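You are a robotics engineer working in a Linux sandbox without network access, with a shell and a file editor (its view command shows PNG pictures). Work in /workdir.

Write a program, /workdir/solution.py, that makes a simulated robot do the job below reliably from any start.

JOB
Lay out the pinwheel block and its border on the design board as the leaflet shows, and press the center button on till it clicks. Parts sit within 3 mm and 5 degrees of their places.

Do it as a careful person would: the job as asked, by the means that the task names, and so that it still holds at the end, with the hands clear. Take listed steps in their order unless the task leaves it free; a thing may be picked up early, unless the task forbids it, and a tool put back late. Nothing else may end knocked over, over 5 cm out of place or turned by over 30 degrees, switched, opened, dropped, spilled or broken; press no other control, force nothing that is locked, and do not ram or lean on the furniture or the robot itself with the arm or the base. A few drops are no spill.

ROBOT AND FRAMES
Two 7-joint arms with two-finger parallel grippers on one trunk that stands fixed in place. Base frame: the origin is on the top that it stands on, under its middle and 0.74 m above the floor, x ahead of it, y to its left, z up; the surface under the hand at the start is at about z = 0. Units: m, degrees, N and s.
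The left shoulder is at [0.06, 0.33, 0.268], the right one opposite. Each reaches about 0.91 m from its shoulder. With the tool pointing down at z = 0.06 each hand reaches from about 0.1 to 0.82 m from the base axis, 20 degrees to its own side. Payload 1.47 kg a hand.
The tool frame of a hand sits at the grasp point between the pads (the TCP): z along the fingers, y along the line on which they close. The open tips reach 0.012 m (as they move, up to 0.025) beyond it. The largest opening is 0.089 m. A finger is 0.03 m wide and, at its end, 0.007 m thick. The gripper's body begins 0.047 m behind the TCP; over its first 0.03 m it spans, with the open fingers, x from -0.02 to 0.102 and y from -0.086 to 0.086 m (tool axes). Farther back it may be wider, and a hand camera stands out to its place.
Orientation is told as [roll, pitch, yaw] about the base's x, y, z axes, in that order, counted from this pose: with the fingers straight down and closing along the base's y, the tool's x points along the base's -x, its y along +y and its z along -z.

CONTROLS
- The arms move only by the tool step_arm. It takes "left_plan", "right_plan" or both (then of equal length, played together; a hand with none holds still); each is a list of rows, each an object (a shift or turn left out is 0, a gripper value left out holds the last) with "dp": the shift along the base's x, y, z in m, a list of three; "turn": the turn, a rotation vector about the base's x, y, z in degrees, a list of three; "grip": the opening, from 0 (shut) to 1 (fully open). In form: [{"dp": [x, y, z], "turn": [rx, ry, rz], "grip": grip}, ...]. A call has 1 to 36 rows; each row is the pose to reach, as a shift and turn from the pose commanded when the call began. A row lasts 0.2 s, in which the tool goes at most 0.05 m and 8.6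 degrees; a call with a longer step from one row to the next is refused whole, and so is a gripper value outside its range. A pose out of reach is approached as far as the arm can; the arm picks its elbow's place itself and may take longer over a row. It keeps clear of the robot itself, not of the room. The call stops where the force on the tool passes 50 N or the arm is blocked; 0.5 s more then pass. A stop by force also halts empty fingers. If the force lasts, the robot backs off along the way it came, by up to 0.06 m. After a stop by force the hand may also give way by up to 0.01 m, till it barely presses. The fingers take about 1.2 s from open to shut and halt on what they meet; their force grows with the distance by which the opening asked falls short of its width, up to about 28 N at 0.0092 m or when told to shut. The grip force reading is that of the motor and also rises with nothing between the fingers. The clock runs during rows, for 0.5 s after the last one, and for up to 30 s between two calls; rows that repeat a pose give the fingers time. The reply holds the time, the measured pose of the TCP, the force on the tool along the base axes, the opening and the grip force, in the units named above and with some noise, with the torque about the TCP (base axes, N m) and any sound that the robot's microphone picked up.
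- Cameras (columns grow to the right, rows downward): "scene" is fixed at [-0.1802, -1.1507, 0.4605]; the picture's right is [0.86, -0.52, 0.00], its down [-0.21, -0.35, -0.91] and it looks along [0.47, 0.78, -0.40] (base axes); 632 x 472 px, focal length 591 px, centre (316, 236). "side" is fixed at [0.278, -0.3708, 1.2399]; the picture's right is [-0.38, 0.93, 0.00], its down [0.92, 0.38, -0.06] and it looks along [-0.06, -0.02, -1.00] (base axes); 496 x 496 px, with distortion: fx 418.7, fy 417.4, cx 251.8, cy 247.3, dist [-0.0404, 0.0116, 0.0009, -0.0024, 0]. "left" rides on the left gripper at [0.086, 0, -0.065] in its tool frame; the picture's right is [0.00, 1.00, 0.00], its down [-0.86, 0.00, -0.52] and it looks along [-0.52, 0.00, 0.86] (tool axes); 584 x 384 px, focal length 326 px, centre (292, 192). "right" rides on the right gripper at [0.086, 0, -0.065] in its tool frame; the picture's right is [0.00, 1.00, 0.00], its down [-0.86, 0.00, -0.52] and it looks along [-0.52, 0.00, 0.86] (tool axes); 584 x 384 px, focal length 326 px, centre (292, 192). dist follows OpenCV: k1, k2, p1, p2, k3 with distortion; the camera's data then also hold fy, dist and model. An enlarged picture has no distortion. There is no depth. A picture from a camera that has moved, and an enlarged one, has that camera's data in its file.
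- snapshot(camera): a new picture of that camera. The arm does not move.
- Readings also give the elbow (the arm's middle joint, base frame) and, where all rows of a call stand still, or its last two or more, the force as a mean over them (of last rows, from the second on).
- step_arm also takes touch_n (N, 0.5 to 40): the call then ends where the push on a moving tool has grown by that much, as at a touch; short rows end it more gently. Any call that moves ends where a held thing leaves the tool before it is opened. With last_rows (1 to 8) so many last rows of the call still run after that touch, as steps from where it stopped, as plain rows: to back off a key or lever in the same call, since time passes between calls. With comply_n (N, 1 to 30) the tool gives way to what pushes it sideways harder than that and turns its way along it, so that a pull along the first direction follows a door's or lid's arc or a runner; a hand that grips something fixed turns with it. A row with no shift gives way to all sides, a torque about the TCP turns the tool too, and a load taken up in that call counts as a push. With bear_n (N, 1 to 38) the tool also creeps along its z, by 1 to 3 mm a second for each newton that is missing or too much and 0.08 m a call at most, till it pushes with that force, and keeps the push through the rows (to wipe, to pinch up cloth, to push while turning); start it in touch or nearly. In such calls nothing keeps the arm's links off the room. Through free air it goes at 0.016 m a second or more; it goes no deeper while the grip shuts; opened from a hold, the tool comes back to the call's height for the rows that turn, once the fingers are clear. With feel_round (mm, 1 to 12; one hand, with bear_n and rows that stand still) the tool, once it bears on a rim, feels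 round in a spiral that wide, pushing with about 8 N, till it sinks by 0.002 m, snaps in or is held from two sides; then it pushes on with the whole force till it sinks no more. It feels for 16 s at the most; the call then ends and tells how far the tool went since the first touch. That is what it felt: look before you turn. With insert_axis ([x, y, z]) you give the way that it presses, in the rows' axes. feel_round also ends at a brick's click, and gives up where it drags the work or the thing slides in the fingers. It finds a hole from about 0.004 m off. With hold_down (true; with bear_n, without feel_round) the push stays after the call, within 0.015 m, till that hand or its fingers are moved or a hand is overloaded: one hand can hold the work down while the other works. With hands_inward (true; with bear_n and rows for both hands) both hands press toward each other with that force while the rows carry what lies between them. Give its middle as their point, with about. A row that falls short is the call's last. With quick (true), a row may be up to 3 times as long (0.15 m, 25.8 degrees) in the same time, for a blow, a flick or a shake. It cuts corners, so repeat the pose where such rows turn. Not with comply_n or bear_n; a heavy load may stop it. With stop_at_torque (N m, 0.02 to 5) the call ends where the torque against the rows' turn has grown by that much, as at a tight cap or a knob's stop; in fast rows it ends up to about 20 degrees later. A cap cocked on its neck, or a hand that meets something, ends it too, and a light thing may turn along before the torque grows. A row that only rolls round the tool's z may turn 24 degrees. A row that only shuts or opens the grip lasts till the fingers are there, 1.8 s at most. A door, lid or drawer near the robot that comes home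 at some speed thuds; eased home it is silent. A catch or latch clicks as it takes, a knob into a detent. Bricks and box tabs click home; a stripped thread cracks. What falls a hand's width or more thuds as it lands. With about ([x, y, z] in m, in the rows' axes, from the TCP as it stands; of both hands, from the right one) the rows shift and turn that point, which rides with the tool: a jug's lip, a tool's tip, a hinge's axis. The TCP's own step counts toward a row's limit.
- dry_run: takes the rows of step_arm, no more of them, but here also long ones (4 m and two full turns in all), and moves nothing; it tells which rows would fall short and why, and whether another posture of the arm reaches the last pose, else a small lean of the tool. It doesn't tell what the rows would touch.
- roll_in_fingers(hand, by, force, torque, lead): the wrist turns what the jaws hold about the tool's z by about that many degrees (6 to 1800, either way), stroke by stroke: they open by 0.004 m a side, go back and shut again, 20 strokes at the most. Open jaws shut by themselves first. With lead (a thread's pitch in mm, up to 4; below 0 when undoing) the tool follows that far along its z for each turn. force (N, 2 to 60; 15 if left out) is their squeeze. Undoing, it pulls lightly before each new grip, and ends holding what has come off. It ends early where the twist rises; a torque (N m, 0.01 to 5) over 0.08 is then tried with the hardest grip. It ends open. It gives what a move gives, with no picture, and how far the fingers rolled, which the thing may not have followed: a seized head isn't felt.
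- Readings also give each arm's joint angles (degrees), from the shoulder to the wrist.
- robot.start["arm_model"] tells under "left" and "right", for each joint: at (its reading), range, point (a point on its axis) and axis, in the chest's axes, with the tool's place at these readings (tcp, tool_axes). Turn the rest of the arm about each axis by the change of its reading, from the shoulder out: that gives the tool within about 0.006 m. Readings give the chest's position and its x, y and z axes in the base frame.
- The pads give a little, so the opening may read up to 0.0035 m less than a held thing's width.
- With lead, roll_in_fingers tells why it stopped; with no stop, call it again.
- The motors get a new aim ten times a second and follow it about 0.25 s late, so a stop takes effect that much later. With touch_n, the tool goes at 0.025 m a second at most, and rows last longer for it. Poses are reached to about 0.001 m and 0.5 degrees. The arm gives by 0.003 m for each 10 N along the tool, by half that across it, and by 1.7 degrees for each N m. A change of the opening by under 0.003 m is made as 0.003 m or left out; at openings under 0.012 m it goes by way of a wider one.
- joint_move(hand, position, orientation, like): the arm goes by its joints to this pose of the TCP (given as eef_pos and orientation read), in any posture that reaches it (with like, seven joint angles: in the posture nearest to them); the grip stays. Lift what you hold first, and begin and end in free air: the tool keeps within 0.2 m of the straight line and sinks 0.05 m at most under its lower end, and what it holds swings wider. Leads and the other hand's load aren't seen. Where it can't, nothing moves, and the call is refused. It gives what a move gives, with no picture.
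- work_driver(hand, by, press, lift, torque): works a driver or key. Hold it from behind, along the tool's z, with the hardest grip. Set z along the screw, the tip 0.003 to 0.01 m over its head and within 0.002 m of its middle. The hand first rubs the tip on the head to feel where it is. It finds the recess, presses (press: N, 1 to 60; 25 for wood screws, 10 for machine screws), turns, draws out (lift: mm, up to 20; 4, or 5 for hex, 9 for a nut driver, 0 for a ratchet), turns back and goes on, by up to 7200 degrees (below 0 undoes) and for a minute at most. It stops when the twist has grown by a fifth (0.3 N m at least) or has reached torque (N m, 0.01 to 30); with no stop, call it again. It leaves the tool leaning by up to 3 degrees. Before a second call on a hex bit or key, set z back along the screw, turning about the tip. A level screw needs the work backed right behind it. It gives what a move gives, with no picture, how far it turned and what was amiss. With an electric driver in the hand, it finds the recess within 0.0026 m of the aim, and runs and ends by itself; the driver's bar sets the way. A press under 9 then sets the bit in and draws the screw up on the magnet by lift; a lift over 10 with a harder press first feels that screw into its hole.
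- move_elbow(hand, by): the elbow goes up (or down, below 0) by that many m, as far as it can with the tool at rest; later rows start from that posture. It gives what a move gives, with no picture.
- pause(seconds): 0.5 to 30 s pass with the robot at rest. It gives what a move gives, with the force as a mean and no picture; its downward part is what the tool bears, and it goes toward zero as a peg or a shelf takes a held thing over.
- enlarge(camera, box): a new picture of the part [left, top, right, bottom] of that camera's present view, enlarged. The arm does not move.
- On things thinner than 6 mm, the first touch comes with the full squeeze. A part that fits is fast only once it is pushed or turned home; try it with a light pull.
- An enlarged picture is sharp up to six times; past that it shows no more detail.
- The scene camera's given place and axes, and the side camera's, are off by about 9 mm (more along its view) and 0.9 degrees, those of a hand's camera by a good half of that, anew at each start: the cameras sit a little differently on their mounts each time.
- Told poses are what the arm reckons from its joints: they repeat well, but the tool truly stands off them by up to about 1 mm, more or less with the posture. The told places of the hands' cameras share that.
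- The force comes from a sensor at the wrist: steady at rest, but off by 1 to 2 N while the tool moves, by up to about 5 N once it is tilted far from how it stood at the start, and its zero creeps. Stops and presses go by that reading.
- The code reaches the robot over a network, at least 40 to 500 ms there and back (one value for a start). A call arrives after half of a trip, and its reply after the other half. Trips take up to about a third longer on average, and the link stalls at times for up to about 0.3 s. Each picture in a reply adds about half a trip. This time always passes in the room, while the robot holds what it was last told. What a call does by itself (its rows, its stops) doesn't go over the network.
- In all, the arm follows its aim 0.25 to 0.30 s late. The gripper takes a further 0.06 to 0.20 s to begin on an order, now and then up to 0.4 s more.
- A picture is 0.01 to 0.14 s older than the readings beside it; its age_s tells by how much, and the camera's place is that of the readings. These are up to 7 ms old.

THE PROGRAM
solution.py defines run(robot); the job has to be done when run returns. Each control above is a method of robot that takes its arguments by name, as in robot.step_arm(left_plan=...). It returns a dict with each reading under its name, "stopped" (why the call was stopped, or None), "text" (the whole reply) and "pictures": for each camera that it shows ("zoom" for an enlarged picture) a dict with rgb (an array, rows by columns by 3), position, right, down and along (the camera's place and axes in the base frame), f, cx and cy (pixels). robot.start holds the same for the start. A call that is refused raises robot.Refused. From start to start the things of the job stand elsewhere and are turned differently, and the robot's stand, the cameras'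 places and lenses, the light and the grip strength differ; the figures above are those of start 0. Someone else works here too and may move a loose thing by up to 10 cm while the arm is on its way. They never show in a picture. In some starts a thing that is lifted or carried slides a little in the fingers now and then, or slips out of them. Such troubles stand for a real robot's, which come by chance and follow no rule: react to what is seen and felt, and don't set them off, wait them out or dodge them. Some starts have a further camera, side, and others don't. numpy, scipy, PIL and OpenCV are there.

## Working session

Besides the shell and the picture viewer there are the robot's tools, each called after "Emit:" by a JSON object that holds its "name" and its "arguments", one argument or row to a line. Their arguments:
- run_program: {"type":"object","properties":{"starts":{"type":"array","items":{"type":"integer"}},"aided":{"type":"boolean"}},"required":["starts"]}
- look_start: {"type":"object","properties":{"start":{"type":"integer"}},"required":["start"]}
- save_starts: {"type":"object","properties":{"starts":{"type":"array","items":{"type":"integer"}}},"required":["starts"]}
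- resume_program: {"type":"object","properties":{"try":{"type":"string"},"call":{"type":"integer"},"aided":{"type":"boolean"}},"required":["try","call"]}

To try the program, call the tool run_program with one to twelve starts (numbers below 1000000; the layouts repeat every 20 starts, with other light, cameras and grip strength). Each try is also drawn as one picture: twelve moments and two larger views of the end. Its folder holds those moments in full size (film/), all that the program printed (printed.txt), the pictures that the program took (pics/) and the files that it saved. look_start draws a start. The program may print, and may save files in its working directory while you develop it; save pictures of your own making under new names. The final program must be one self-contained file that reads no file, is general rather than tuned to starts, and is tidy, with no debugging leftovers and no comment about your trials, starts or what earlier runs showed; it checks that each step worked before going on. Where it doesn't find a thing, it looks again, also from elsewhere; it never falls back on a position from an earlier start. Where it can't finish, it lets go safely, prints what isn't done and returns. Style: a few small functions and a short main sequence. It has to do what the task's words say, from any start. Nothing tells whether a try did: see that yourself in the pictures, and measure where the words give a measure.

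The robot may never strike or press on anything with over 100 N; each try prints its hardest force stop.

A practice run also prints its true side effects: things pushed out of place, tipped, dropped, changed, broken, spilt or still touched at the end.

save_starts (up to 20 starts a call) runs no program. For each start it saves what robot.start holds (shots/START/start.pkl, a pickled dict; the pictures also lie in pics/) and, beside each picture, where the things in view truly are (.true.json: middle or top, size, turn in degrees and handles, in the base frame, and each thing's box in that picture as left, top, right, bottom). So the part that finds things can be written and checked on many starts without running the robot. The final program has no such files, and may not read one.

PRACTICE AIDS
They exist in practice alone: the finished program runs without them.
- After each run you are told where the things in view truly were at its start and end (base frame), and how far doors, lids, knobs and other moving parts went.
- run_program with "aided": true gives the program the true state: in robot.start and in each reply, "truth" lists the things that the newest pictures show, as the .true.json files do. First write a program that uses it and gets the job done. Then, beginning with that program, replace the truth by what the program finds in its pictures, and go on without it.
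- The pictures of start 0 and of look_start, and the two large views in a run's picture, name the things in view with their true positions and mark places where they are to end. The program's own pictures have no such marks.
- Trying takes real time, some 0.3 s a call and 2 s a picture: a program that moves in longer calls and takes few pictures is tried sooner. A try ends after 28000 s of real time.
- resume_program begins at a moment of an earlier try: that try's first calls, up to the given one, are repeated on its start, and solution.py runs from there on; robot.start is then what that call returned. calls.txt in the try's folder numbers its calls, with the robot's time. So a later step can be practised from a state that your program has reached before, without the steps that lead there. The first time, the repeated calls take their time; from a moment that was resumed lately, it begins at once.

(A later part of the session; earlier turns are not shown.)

View /tmp/m0.png

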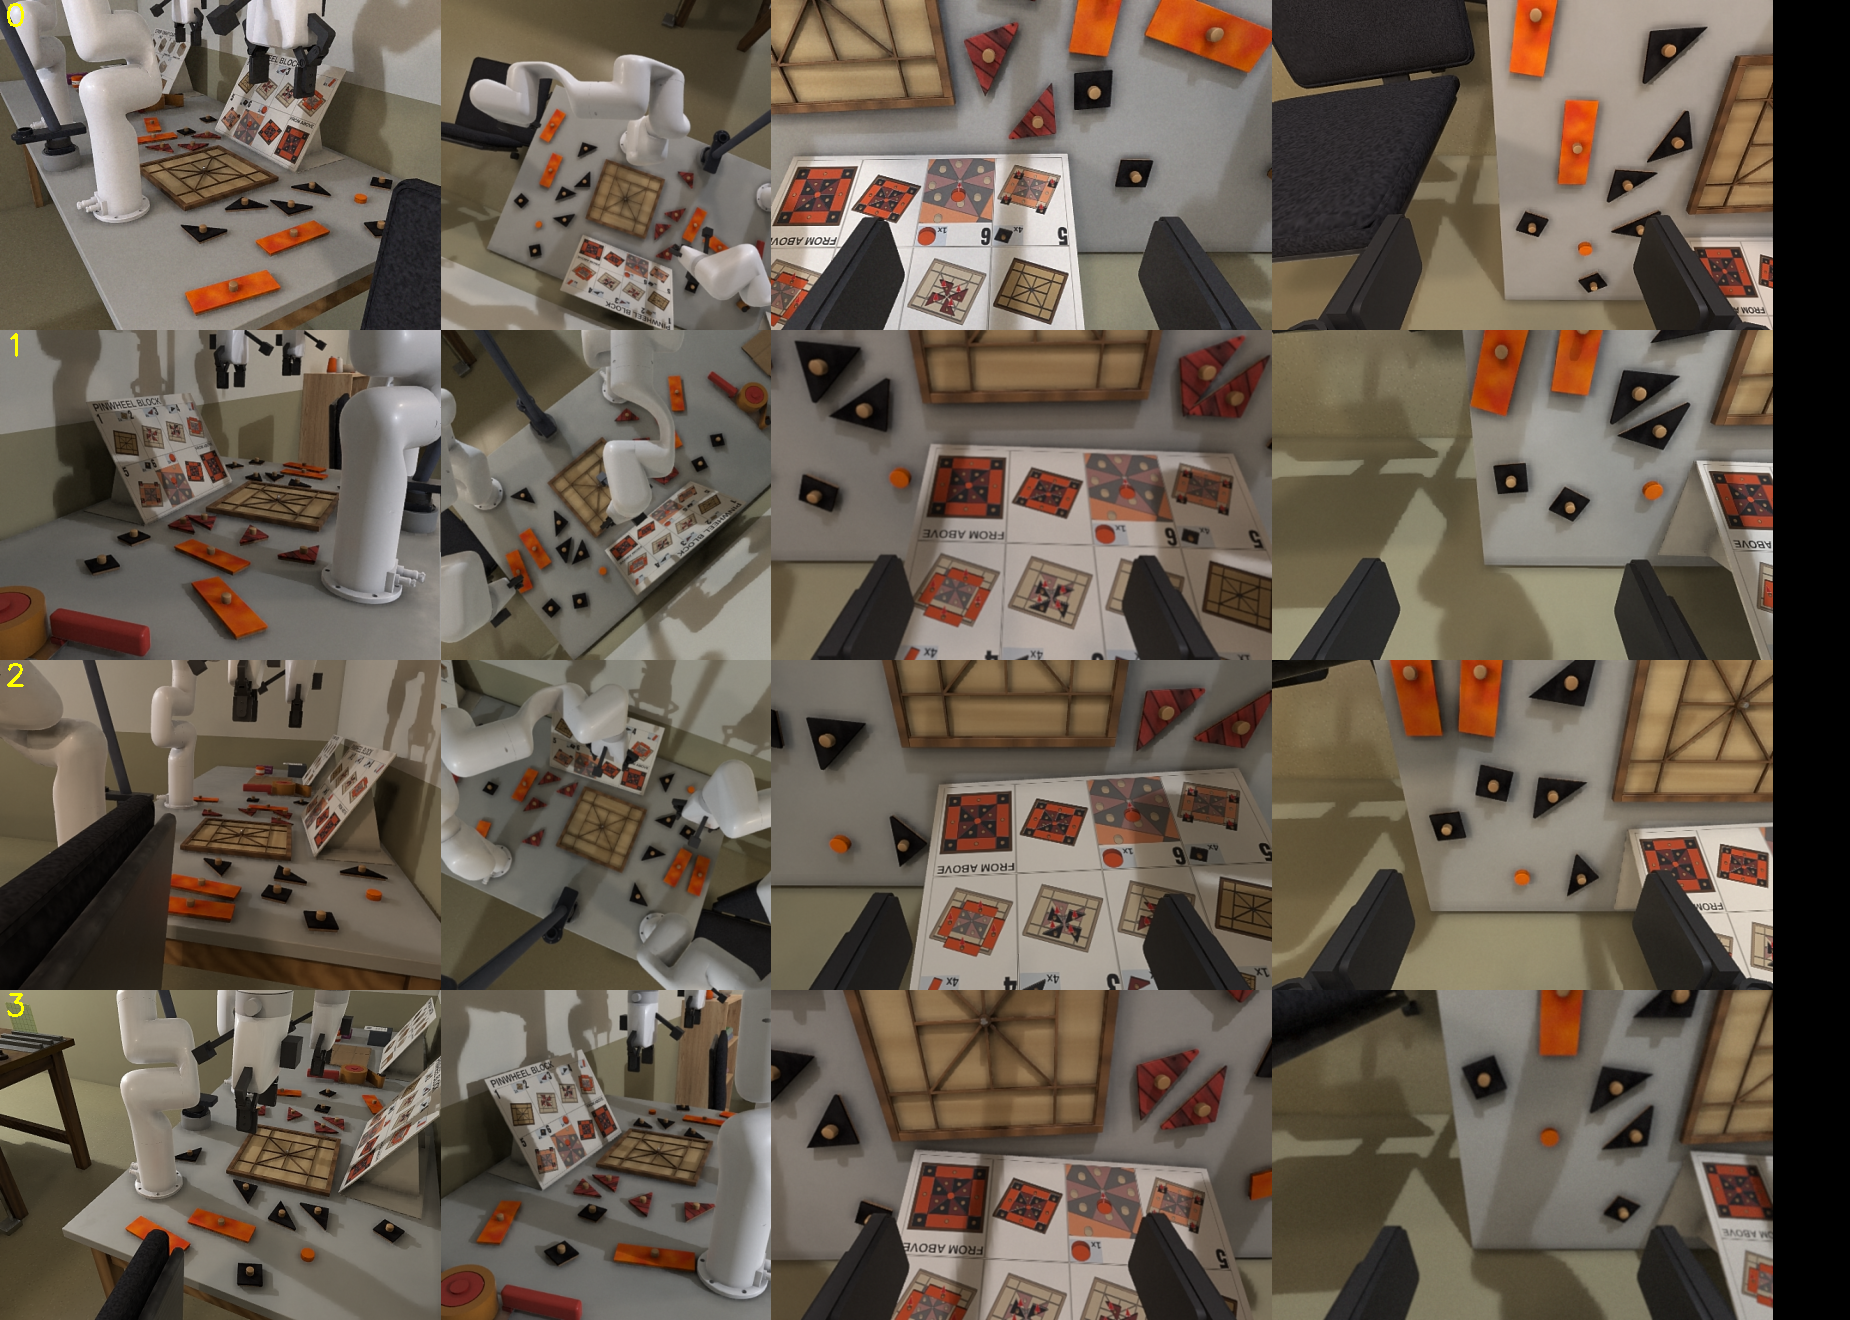

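View /tmp/m1.png

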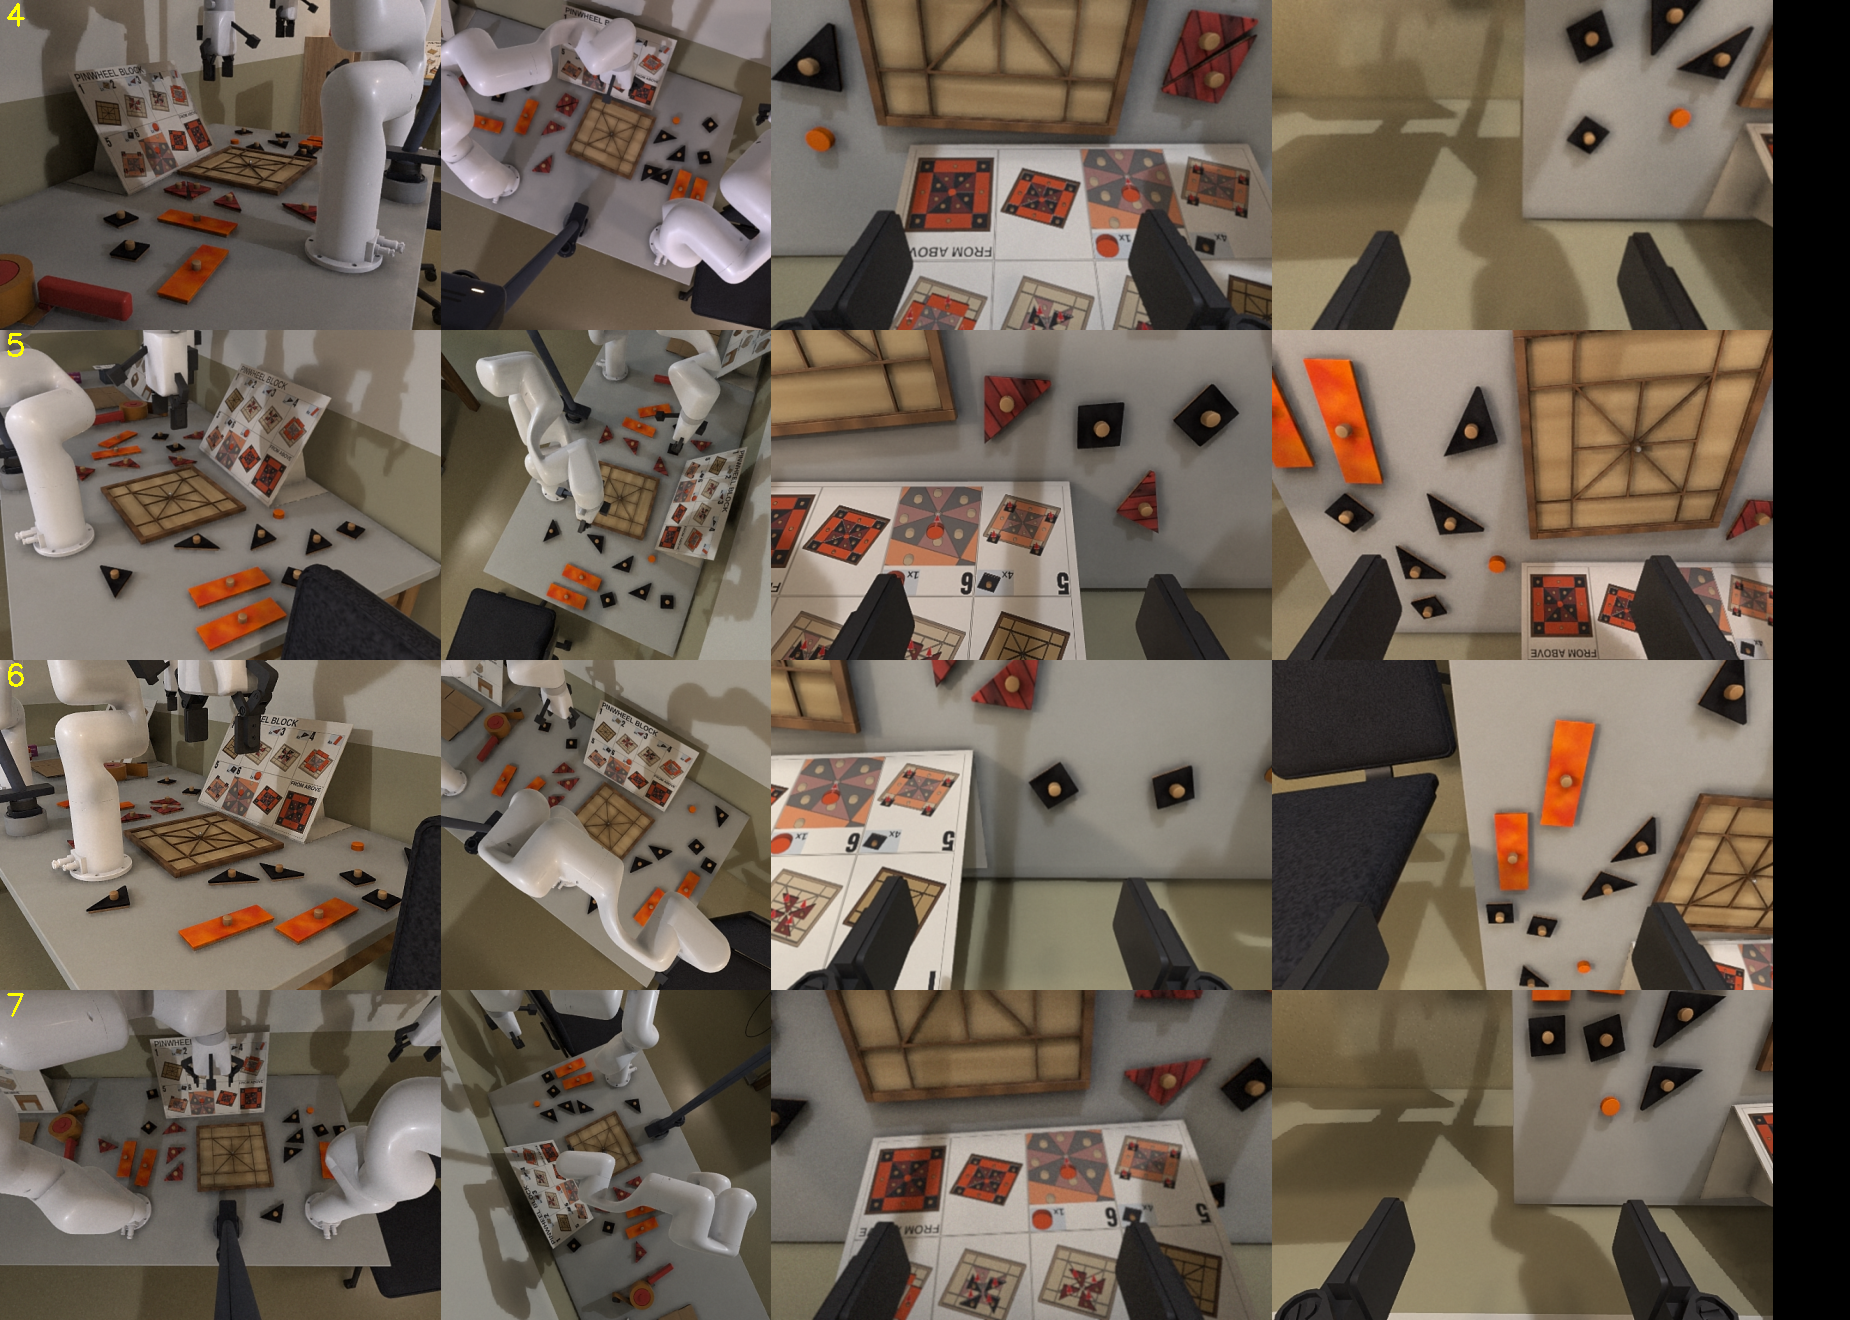

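View /tmp/m2.png

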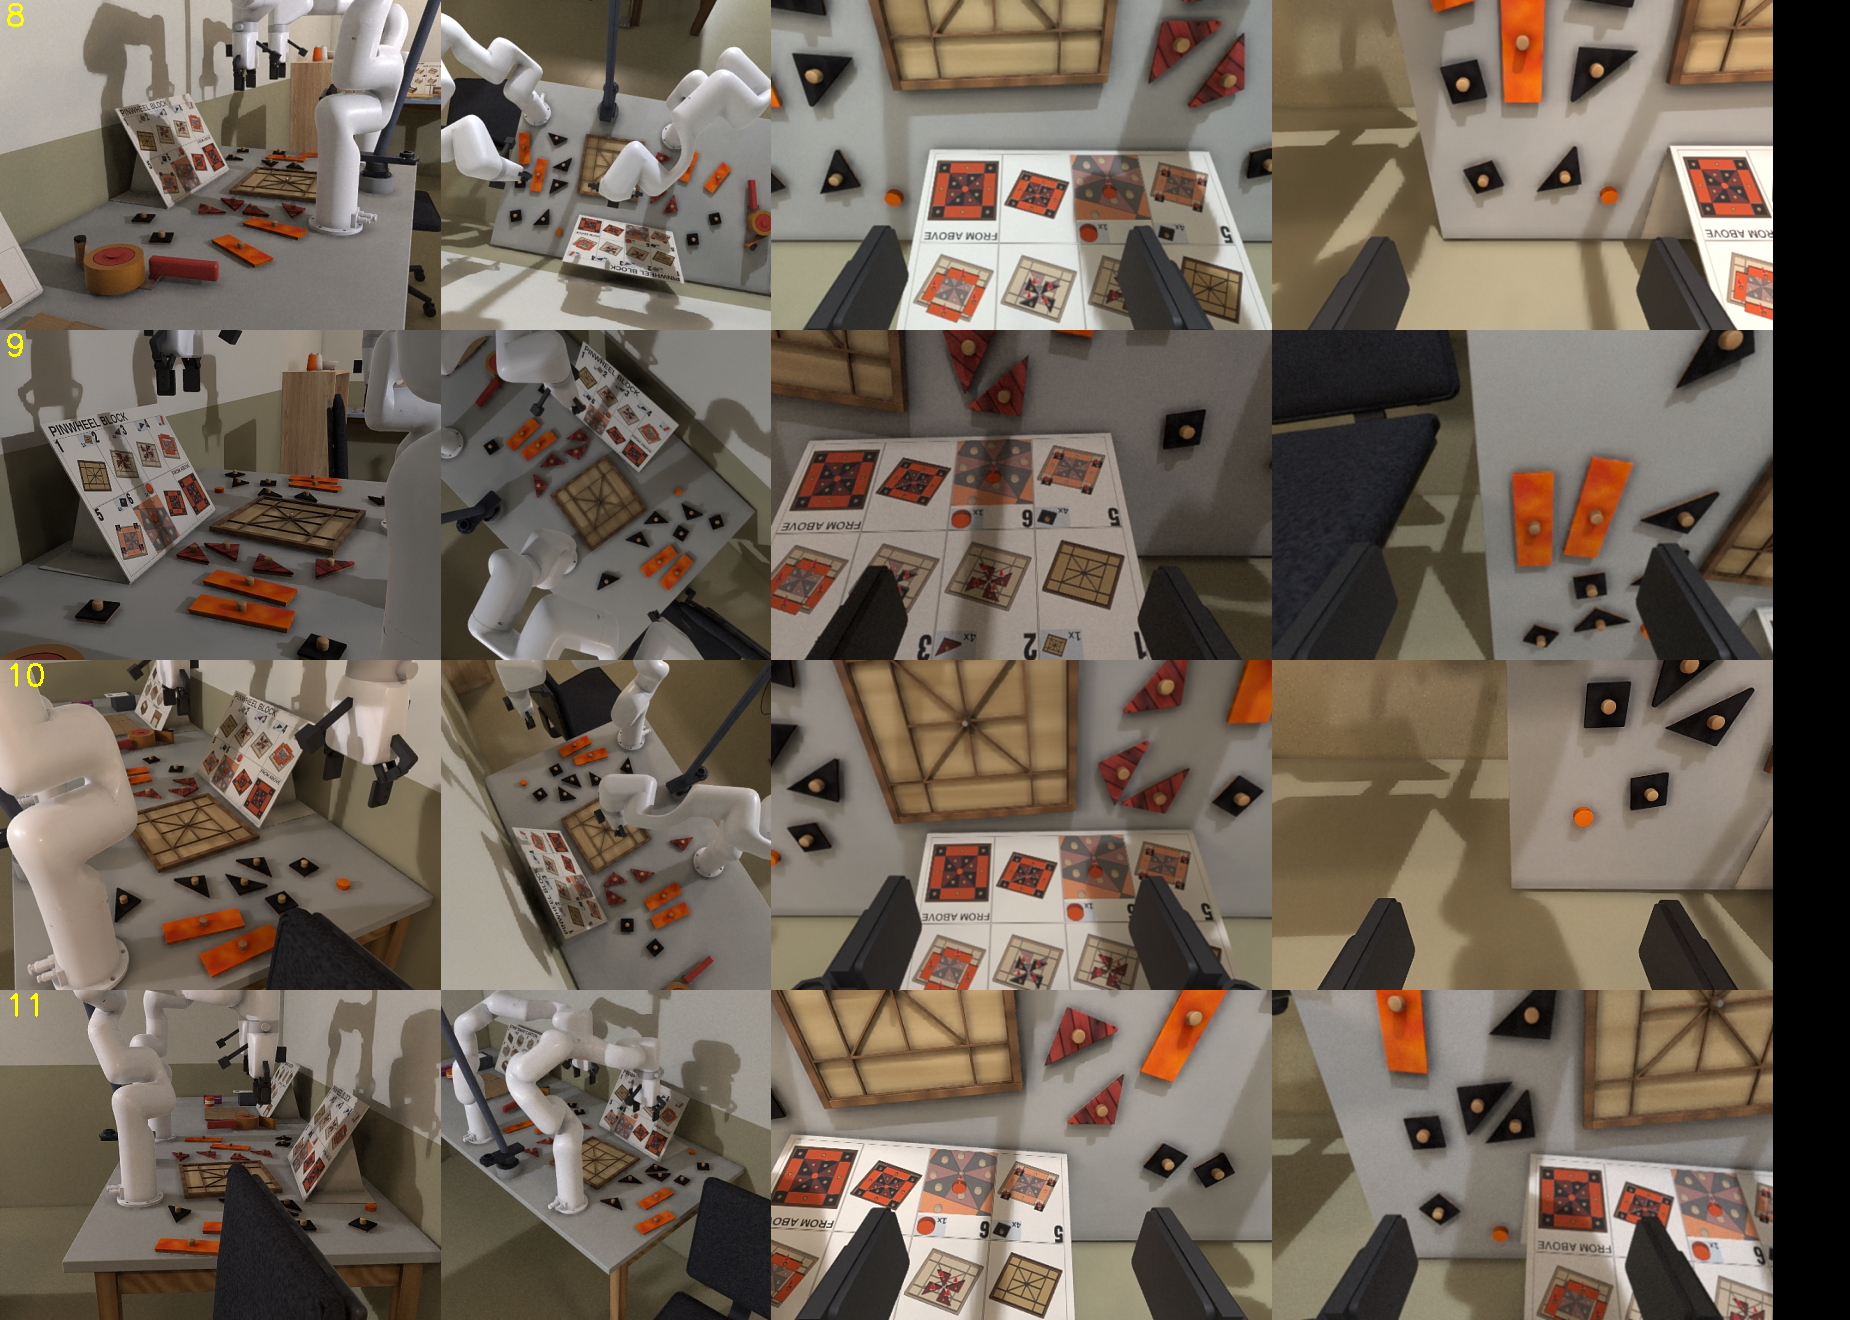

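View /tmp/m3.png

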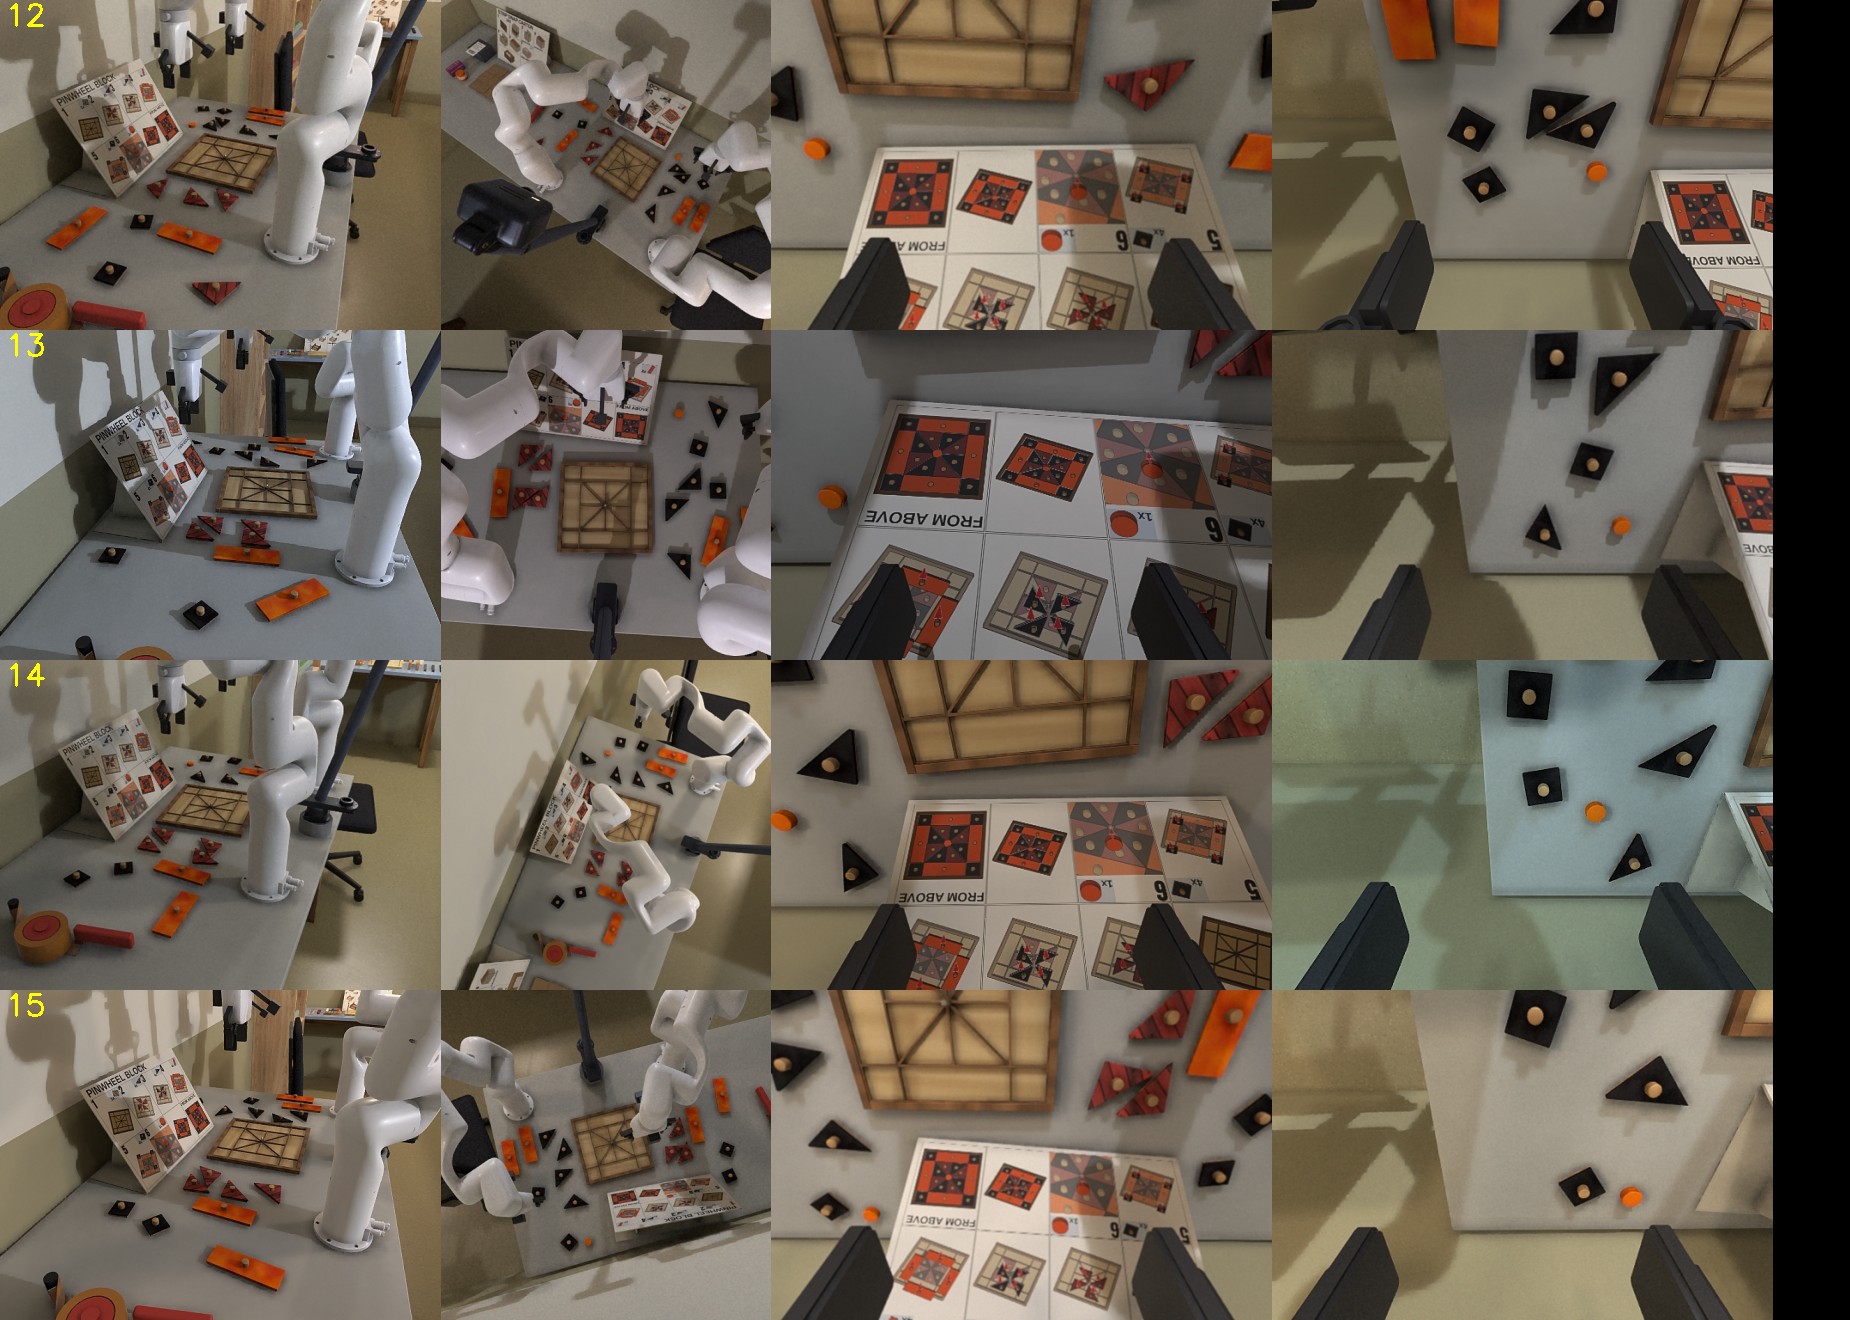

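View /tmp/m4.png

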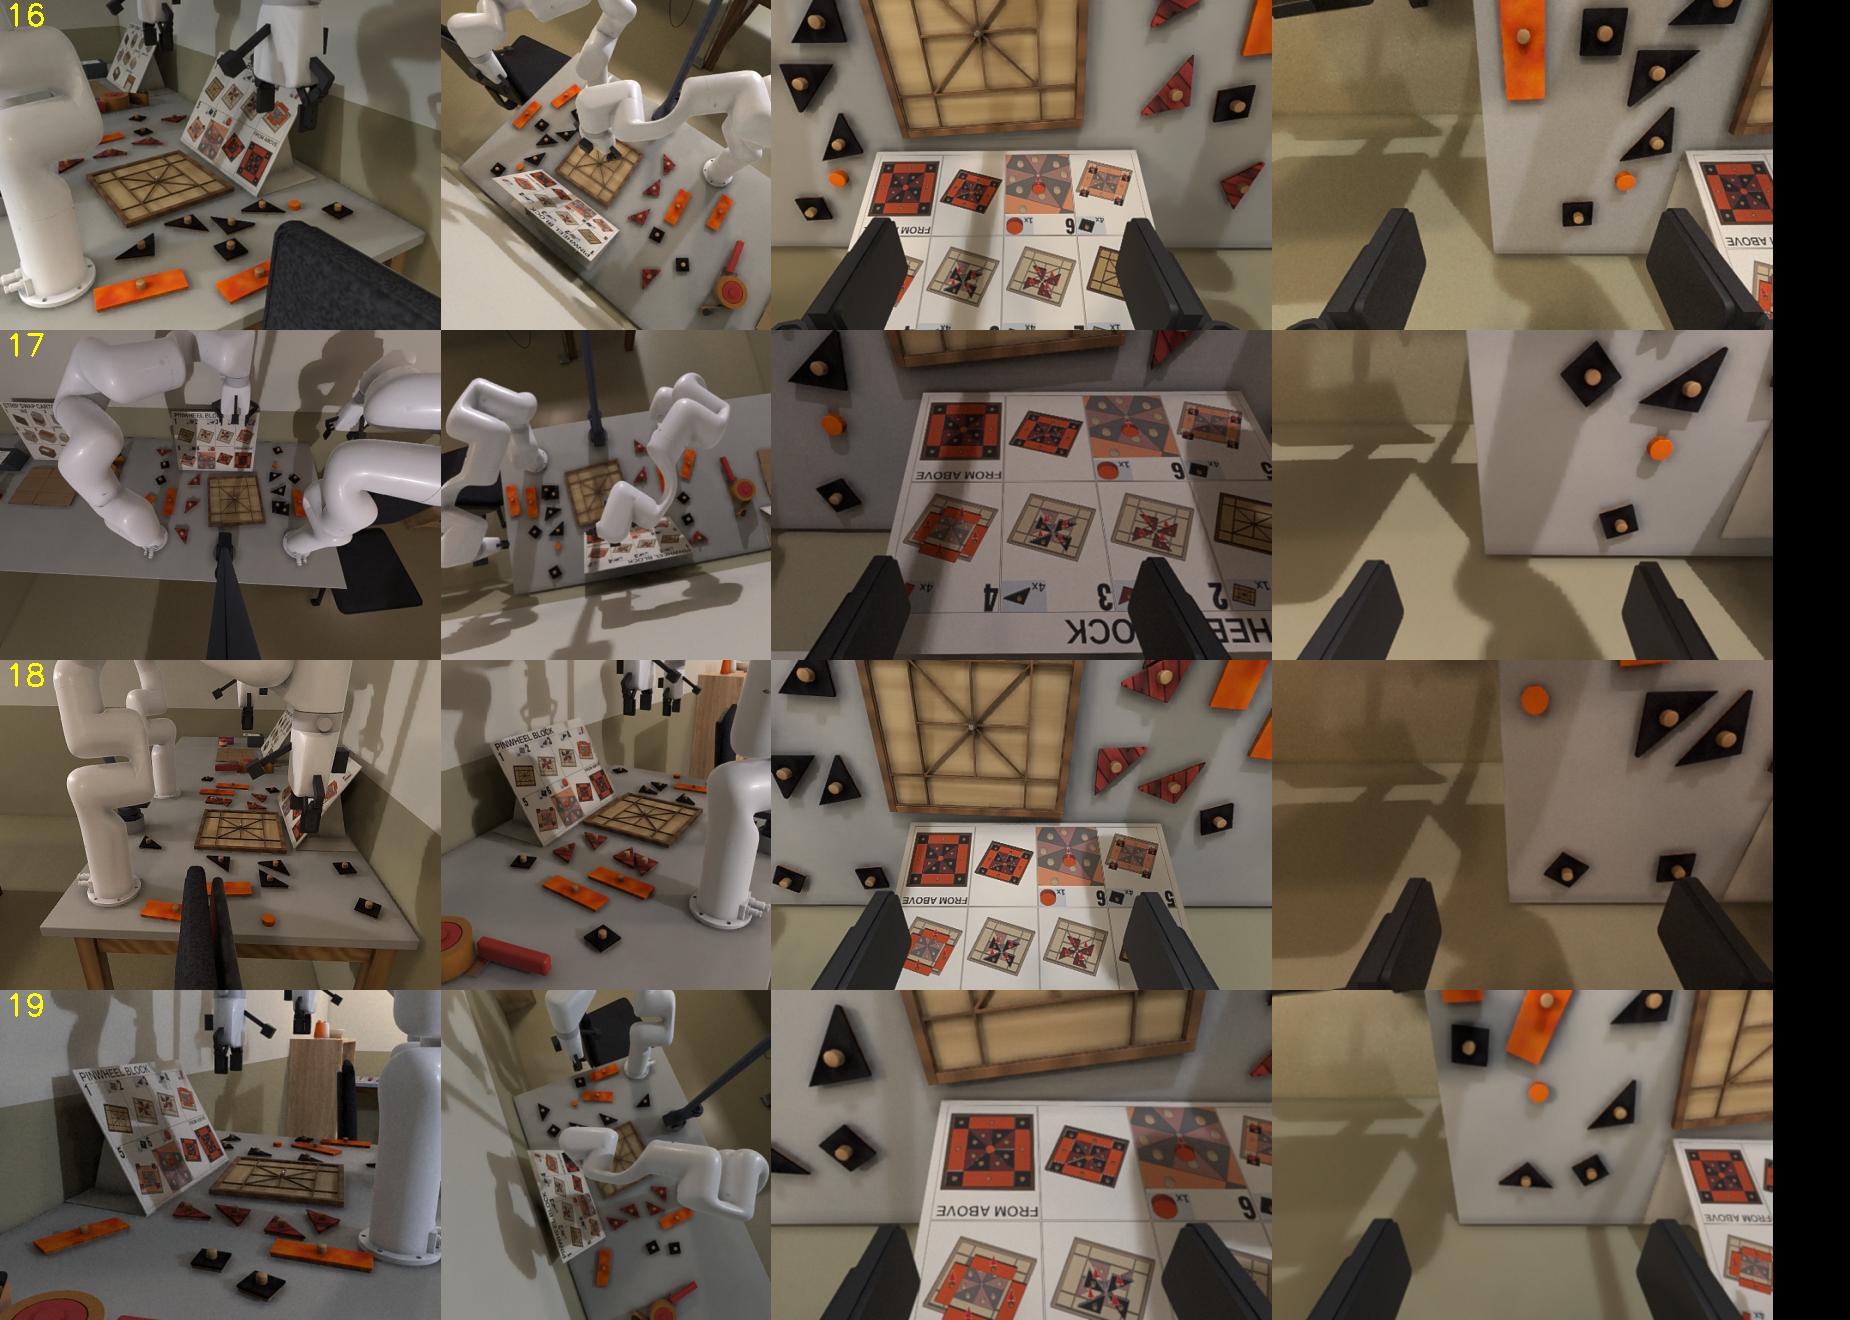

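```bash
cd /workdir; cat > solution.py <<'E'
import numpy as np, pickle
def go(robot,hand,cur,tgt,grip=None):
    d=np.array(tgt)-np.array(cur); n=int(np.ceil(np.linalg.norm(d)/0.04))+1
    rows=[{"dp":list(map(float,d*(i+1)/n))} for i in range(n)]
    return robot.step_arm(**{hand+"_plan":rows})
def run(robot):
    s=robot.start
    r=go(robot,'left',s['left_eef_pos'],[0.53,0.02,0.30])
    print(r['text'], list(r['pictures']))
    r=robot.snapshot(camera='left'); print(r['text'])
    for box in ([120,60,360,220],[320,60,560,220],[100,200,340,360],[300,200,540,360]):
        r=robot.enlarge(camera='left',box=box); print(r['text'],{k:(v if k!='rgb' else v.shape) for k,v in r['pictures']['zoom'].items()})
    r=go(robot,'left',[0.53,0.02,0.30],[0.29,0.02,0.22])
    r=robot.enlarge(camera='left',box=[150,0,434,200])
    r=robot.enlarge(camera='left',box=[242,40,342,110])
    r=go(robot,'left',[0.29,0.02,0.22],[0.29,0.02,0.08])
    r=robot.enlarge(camera='left',box=[242,100,342,170])
    print(r['text'])
E
```

```text
(no output)
```

Emit:
{"name": "run_program", "arguments": {
  "starts": [13],
  "aided": true
}}

```text
start 13: the program ran to its end; ended at 11 s after 11 calls; force stops 0; side effects: none; picture: runs/002_start13/film.png
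truly, at the start (base frame, m): design board middle [0.3, 0.02, 0.014], turned -87.0 degrees; red triangle patch middle [0.323, 0.233, 0.012], turned -93.0 degrees; red triangle patch middle [0.306, 0.263, 0.012], turned 90.0 degrees; red triangle patch middle [0.438, 0.232, 0.012], turned -87.0 degrees; red triangle patch middle [0.446, 0.263, 0.012], turned 90.0 degrees; black triangle patch middle [0.302, -0.197, 0.012], turned -88.0 degrees; black triangle patch middle [0.135, -0.203, 0.012], turned 179.0 degrees; black triangle patch middle [0.627, -0.308, 0.012], turned 154.0 degrees; black triangle patch middle [0.404, -0.23, 0.012], turned 94.0 degrees; orange border strip middle [0.323, 0.34, 0.012], turned -88.0 degrees; orange border strip middle [0.215, 0.458, 0.012], turned -52.0 degrees; orange border strip middle [0.214, -0.311, 0.012], turned -105.0 degrees; orange border strip middle [0.247, -0.416, 0.012], turned -88.0 degrees; black corner square middle [0.39, 0.532, 0.012], turned 145.0 degrees; black corner square middle [0.632, 0.396, 0.012], turned 92.0 degrees; black corner square middle [0.507, -0.26, 0.012], turned 165.0 degrees
truly, at the end (base frame, m): design board middle [0.3, 0.02, 0.014], turned -87.0 degrees; red triangle patch middle [0.323, 0.233, 0.012], turned -93.0 degrees; red triangle patch middle [0.306, 0.263, 0.012], turned 90.0 degrees; red triangle patch middle [0.438, 0.232, 0.012], turned -87.0 degrees; red triangle patch middle [0.446, 0.263, 0.012], turned 90.0 degrees; black triangle patch middle [0.302, -0.197, 0.012], turned -88.0 degrees; black triangle patch middle [0.135, -0.203, 0.012], turned 179.0 degrees; black triangle patch middle [0.627, -0.308, 0.012], turned 154.0 degrees; black triangle patch middle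 [0.404, -0.23, 0.012], turned 94.0 degrees; orange border strip middle [0.323, 0.34, 0.012], turned -88.0 degrees; orange border strip middle [0.215, 0.458, 0.012], turned -52.0 degrees; orange border strip middle [0.214, -0.311, 0.012], turned -105.0 degrees; orange border strip middle [0.247, -0.416, 0.012], turned -88.0 degrees; black corner square middle [0.39, 0.532, 0.012], turned 145.0 degrees; black corner square middle [0.632, 0.396, 0.012], turned 92.0 degrees; black corner square middle [0.507, -0.26, 0.012], turned 165.0 degrees
time_s: 1.4
left_eef_pos: [0.5295, 0.0199, 0.2998]
left_orientation: [0.0, -0.1, 0.0]
left_force: [0.0, 0.1, 0.0]
left_ft_torque: [-0.01, -0.02, -0.01]
left_gripper_width: 0.0888
left_grasp_force: 0.1
left_joint angles: [7.2, 19.4, 32.7, 83.5, -10.6, 80.1, -139.8]
left_elbow: [0.194, 0.2841, 0.5301]
right_eef_pos: [0.431, -0.3527, 0.312]
right_orientation: [0.0, 0.0, 0.0]
right_force: [0.0, -0.1, -0.1]
right_ft_torque: [0.02, -0.01, 0.0]
right_gripper_width: 0.0888
right_grasp_force: 0.0
right_joint angles: [-57.4, -30.5, 42.3, 123.0, 20.2, 81.0, 157.4]
right_elbow: [0.0279, -0.2139, 0.5402]
left joints allow a turn about the tool's z of: [40.0, -320.0]
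chest position: [-0.0001, -0.0001, 0.2679]
chest axes: [[1.0, 0.0, 0.0], [0.0, 1.0, 0.0], [0.0, 0.0, 1.0]] []
taken
2.40 times; it has an f, cx and cy of its own {'position': array([0.4427, 0.0203, 0.3648]), 'right': array([0.0013, 1.    , 0.0015]), 'down': array([ 0.8549, -0.0018,  0.5188]), 'along': array([ 5.188e-01,  6.000e-04, -8.549e-01]), 'f': 783.5, 'cx': 416.8, 'cy': 316.8, 'age_s': 0.036, 'rgb': (384, 584, 3)}
2.40 times; it has an f, cx and cy of its own {'position': array([0.4427, 0.0203, 0.3648]), 'right': array([0.0013, 1.    , 0.0015]), 'down': array([ 0.8549, -0.0018,  0.5188]), 'along': array([ 5.188e-01,  6.000e-04, -8.549e-01]), 'f': 783.5, 'cx': -63.2, 'cy': 316.8, 'age_s': 0.039, 'rgb': (384, 584, 3)}
2.40 times; it has an f, cx and cy of its own {'position': array([0.4427, 0.0203, 0.3649]), 'right': array([0.0013, 1.    , 0.0015]), 'down': array([ 0.8549, -0.0018,  0.5189]), 'along': array([ 5.189e-01,  6.000e-04, -8.549e-01]), 'f': 783.5, 'cx': 464.8, 'cy': -19.2, 'age_s': 0.029, 'rgb': (384, 584, 3)}
2.40 times; it has an f, cx and cy of its own {'position': array([0.4427, 0.0203, 0.3648]), 'right': array([0.0013, 1.    , 0.0015]), 'down': array([ 0.8549, -0.0018,  0.5188]), 'along': array([ 5.188e-01,  6.000e-04, -8.549e-01]), 'f': 783.5, 'cx': -15.2, 'cy': -19.2, 'age_s': 0.045, 'rgb': (384, 584, 3)}
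5.49 times; it has an f, cx and cy of its own
```

```bash
cd /workdir; ls -R runs/002_start13; cat runs/002_start13/calls.txt; tail -25 runs/002_start13/printed.txt; python3 -c "
import cv2,glob,numpy as np
fs=sorted(glob.glob('runs/002_start13/pics/*zoom*.png'))
print(fs)
ims=[cv2.imread(f)[::-1,::-1] for f in fs[:4]]
cv2.imwrite('/tmp/a.png',cv2.resize(np.vstack([np.hstack([ims[3],ims[2]]),np.hstack([ims[1],ims[0]])]),None,fx=1.4,fy=1.4,interpolation=cv2.INTER_CUBIC))
ims=[cv2.imread(f) for f in fs[4:]]
print([i.shape for i in ims])
cv2.imwrite('/tmp/b.png',np.hstack(ims))
"
```

```text
runs/002_start13:
calls.txt
film
film.png
pics
printed.txt
solution.py

runs/002_start13/film:
00_0s.png
01_0s.png
02_0s.png
03_7s.png
04_7s.png
05_7s.png
06_7s.png
07_7s.png
08_7s.png
09_11s.png
10_11s.png
11_11s.png

runs/002_start13/pics:
000_left.json
000_left.png
000_right.json
000_right.png
000_scene.json
000_scene.png
000_side.json
000_side.png
002_left.json
002_left.png
003_zoom.json
003_zoom.png
004_zoom.json
004_zoom.png
005_zoom.json
005_zoom.png
006_zoom.json
006_zoom.png
009_zoom.json
009_zoom.png
010_zoom.json
010_zoom.png
012_zoom.json
012_zoom.png
1 1.4 s step_arm
2 1.8 s snapshot
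3 2.5 s enlarge
4 3.0 s enlarge
5 3.6 s enlarge
6 4.2 s enlarge
7 7.0 s step_arm
8 7.4 s enlarge
9 8.0 s enlarge
10 10.2 s step_arm
11 10.6 s enlarge
left_eef_pos: [0.5295, 0.0199, 0.2998]
left_orientation: [0.0, -0.1, 0.0]
left_force: [0.0, 0.1, 0.0]
left_ft_torque: [-0.01, -0.02, -0.01]
left_gripper_width: 0.0888
left_grasp_force: 0.1
left_joint angles: [7.2, 19.4, 32.7, 83.5, -10.6, 80.1, -139.8]
left_elbow: [0.194, 0.2841, 0.5301]
right_eef_pos: [0.431, -0.3527, 0.312]
right_orientation: [0.0, 0.0, 0.0]
right_force: [0.0, -0.1, -0.1]
right_ft_torque: [0.02, -0.01, 0.0]
right_gripper_width: 0.0888
right_grasp_force: 0.0
right_joint angles: [-57.4, -30.5, 42.3, 123.0, 20.2, 81.0, 157.4]
right_elbow: [0.0279, -0.2139, 0.5402]
left joints allow a turn about the tool's z of: [40.0, -320.0]
chest position: [-0.0001, -0.0001, 0.2679]
chest axes: [[1.0, 0.0, 0.0], [0.0, 1.0, 0.0], [0.0, 0.0, 1.0]] []
taken
2.40 times; it has an f, cx and cy of its own {'position': array([0.4427, 0.0203, 0.3648]), 'right': array([0.0013, 1.    , 0.0015]), 'down': array([ 0.8549, -0.0018,  0.5188]), 'along': array([ 5.188e-01,  6.000e-04, -8.549e-01]), 'f': 783.5, 'cx': 416.8, 'cy': 316.8, 'age_s': 0.036, 'rgb': (384, 584, 3)}
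2.40 times; it has an f, cx and cy of its own {'position': array([0.4427, 0.0203, 0.3648]), 'right': array([0.0013, 1.    , 0.0015]), 'down': array([ 0.8549, -0.0018,  0.5188]), 'along': array([ 5.188e-01,  6.000e-04, -8.549e-01]), 'f': 783.5, 'cx': -63.2, 'cy': 316.8, 'age_s': 0.039, 'rgb': (384, 584, 3)}
2.40 times; it has an f, cx and cy of its own {'position': array([0.4427, 0.0203, 0.3649]), 'right': array([0.0013, 1.    , 0.0015]), 'down': array([ 0.8549, -0.0018,  0.5189]), 'along': array([ 5.189e-01,  6.000e-04, -8.549e-01]), 'f': 783.5, 'cx': 464.8, 'cy': -19.2, 'age_s': 0.029, 'rgb': (384, 584, 3)}
2.40 times; it has an f, cx and cy of its own {'position': array([0.4427, 0.0203, 0.3648]), 'right': array([0.0013, 1.    , 0.0015]), 'down': array([ 0.8549, -0.0018,  0.5188]), 'along': array([ 5.188e-01,  6.000e-04, -8.549e-01]), 'f': 783.5, 'cx': -15.2, 'cy': -19.2, 'age_s': 0.045, 'rgb': (384, 584, 3)}
5.49 times; it has an f, cx and cy of its own
['runs/002_start13/pics/003_zoom.png', 'runs/002_start13/pics/004_zoom.png', 'runs/002_start13/pics/005_zoom.png', 'runs/002_start13/pics/006_zoom.png', 'runs/002_start13/pics/009_zoom.png', 'runs/002_start13/pics/010_zoom.png', 'runs/002_start13/pics/012_zoom.png']
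[(384, 584, 3), (384, 584, 3), (384, 584, 3)]
```

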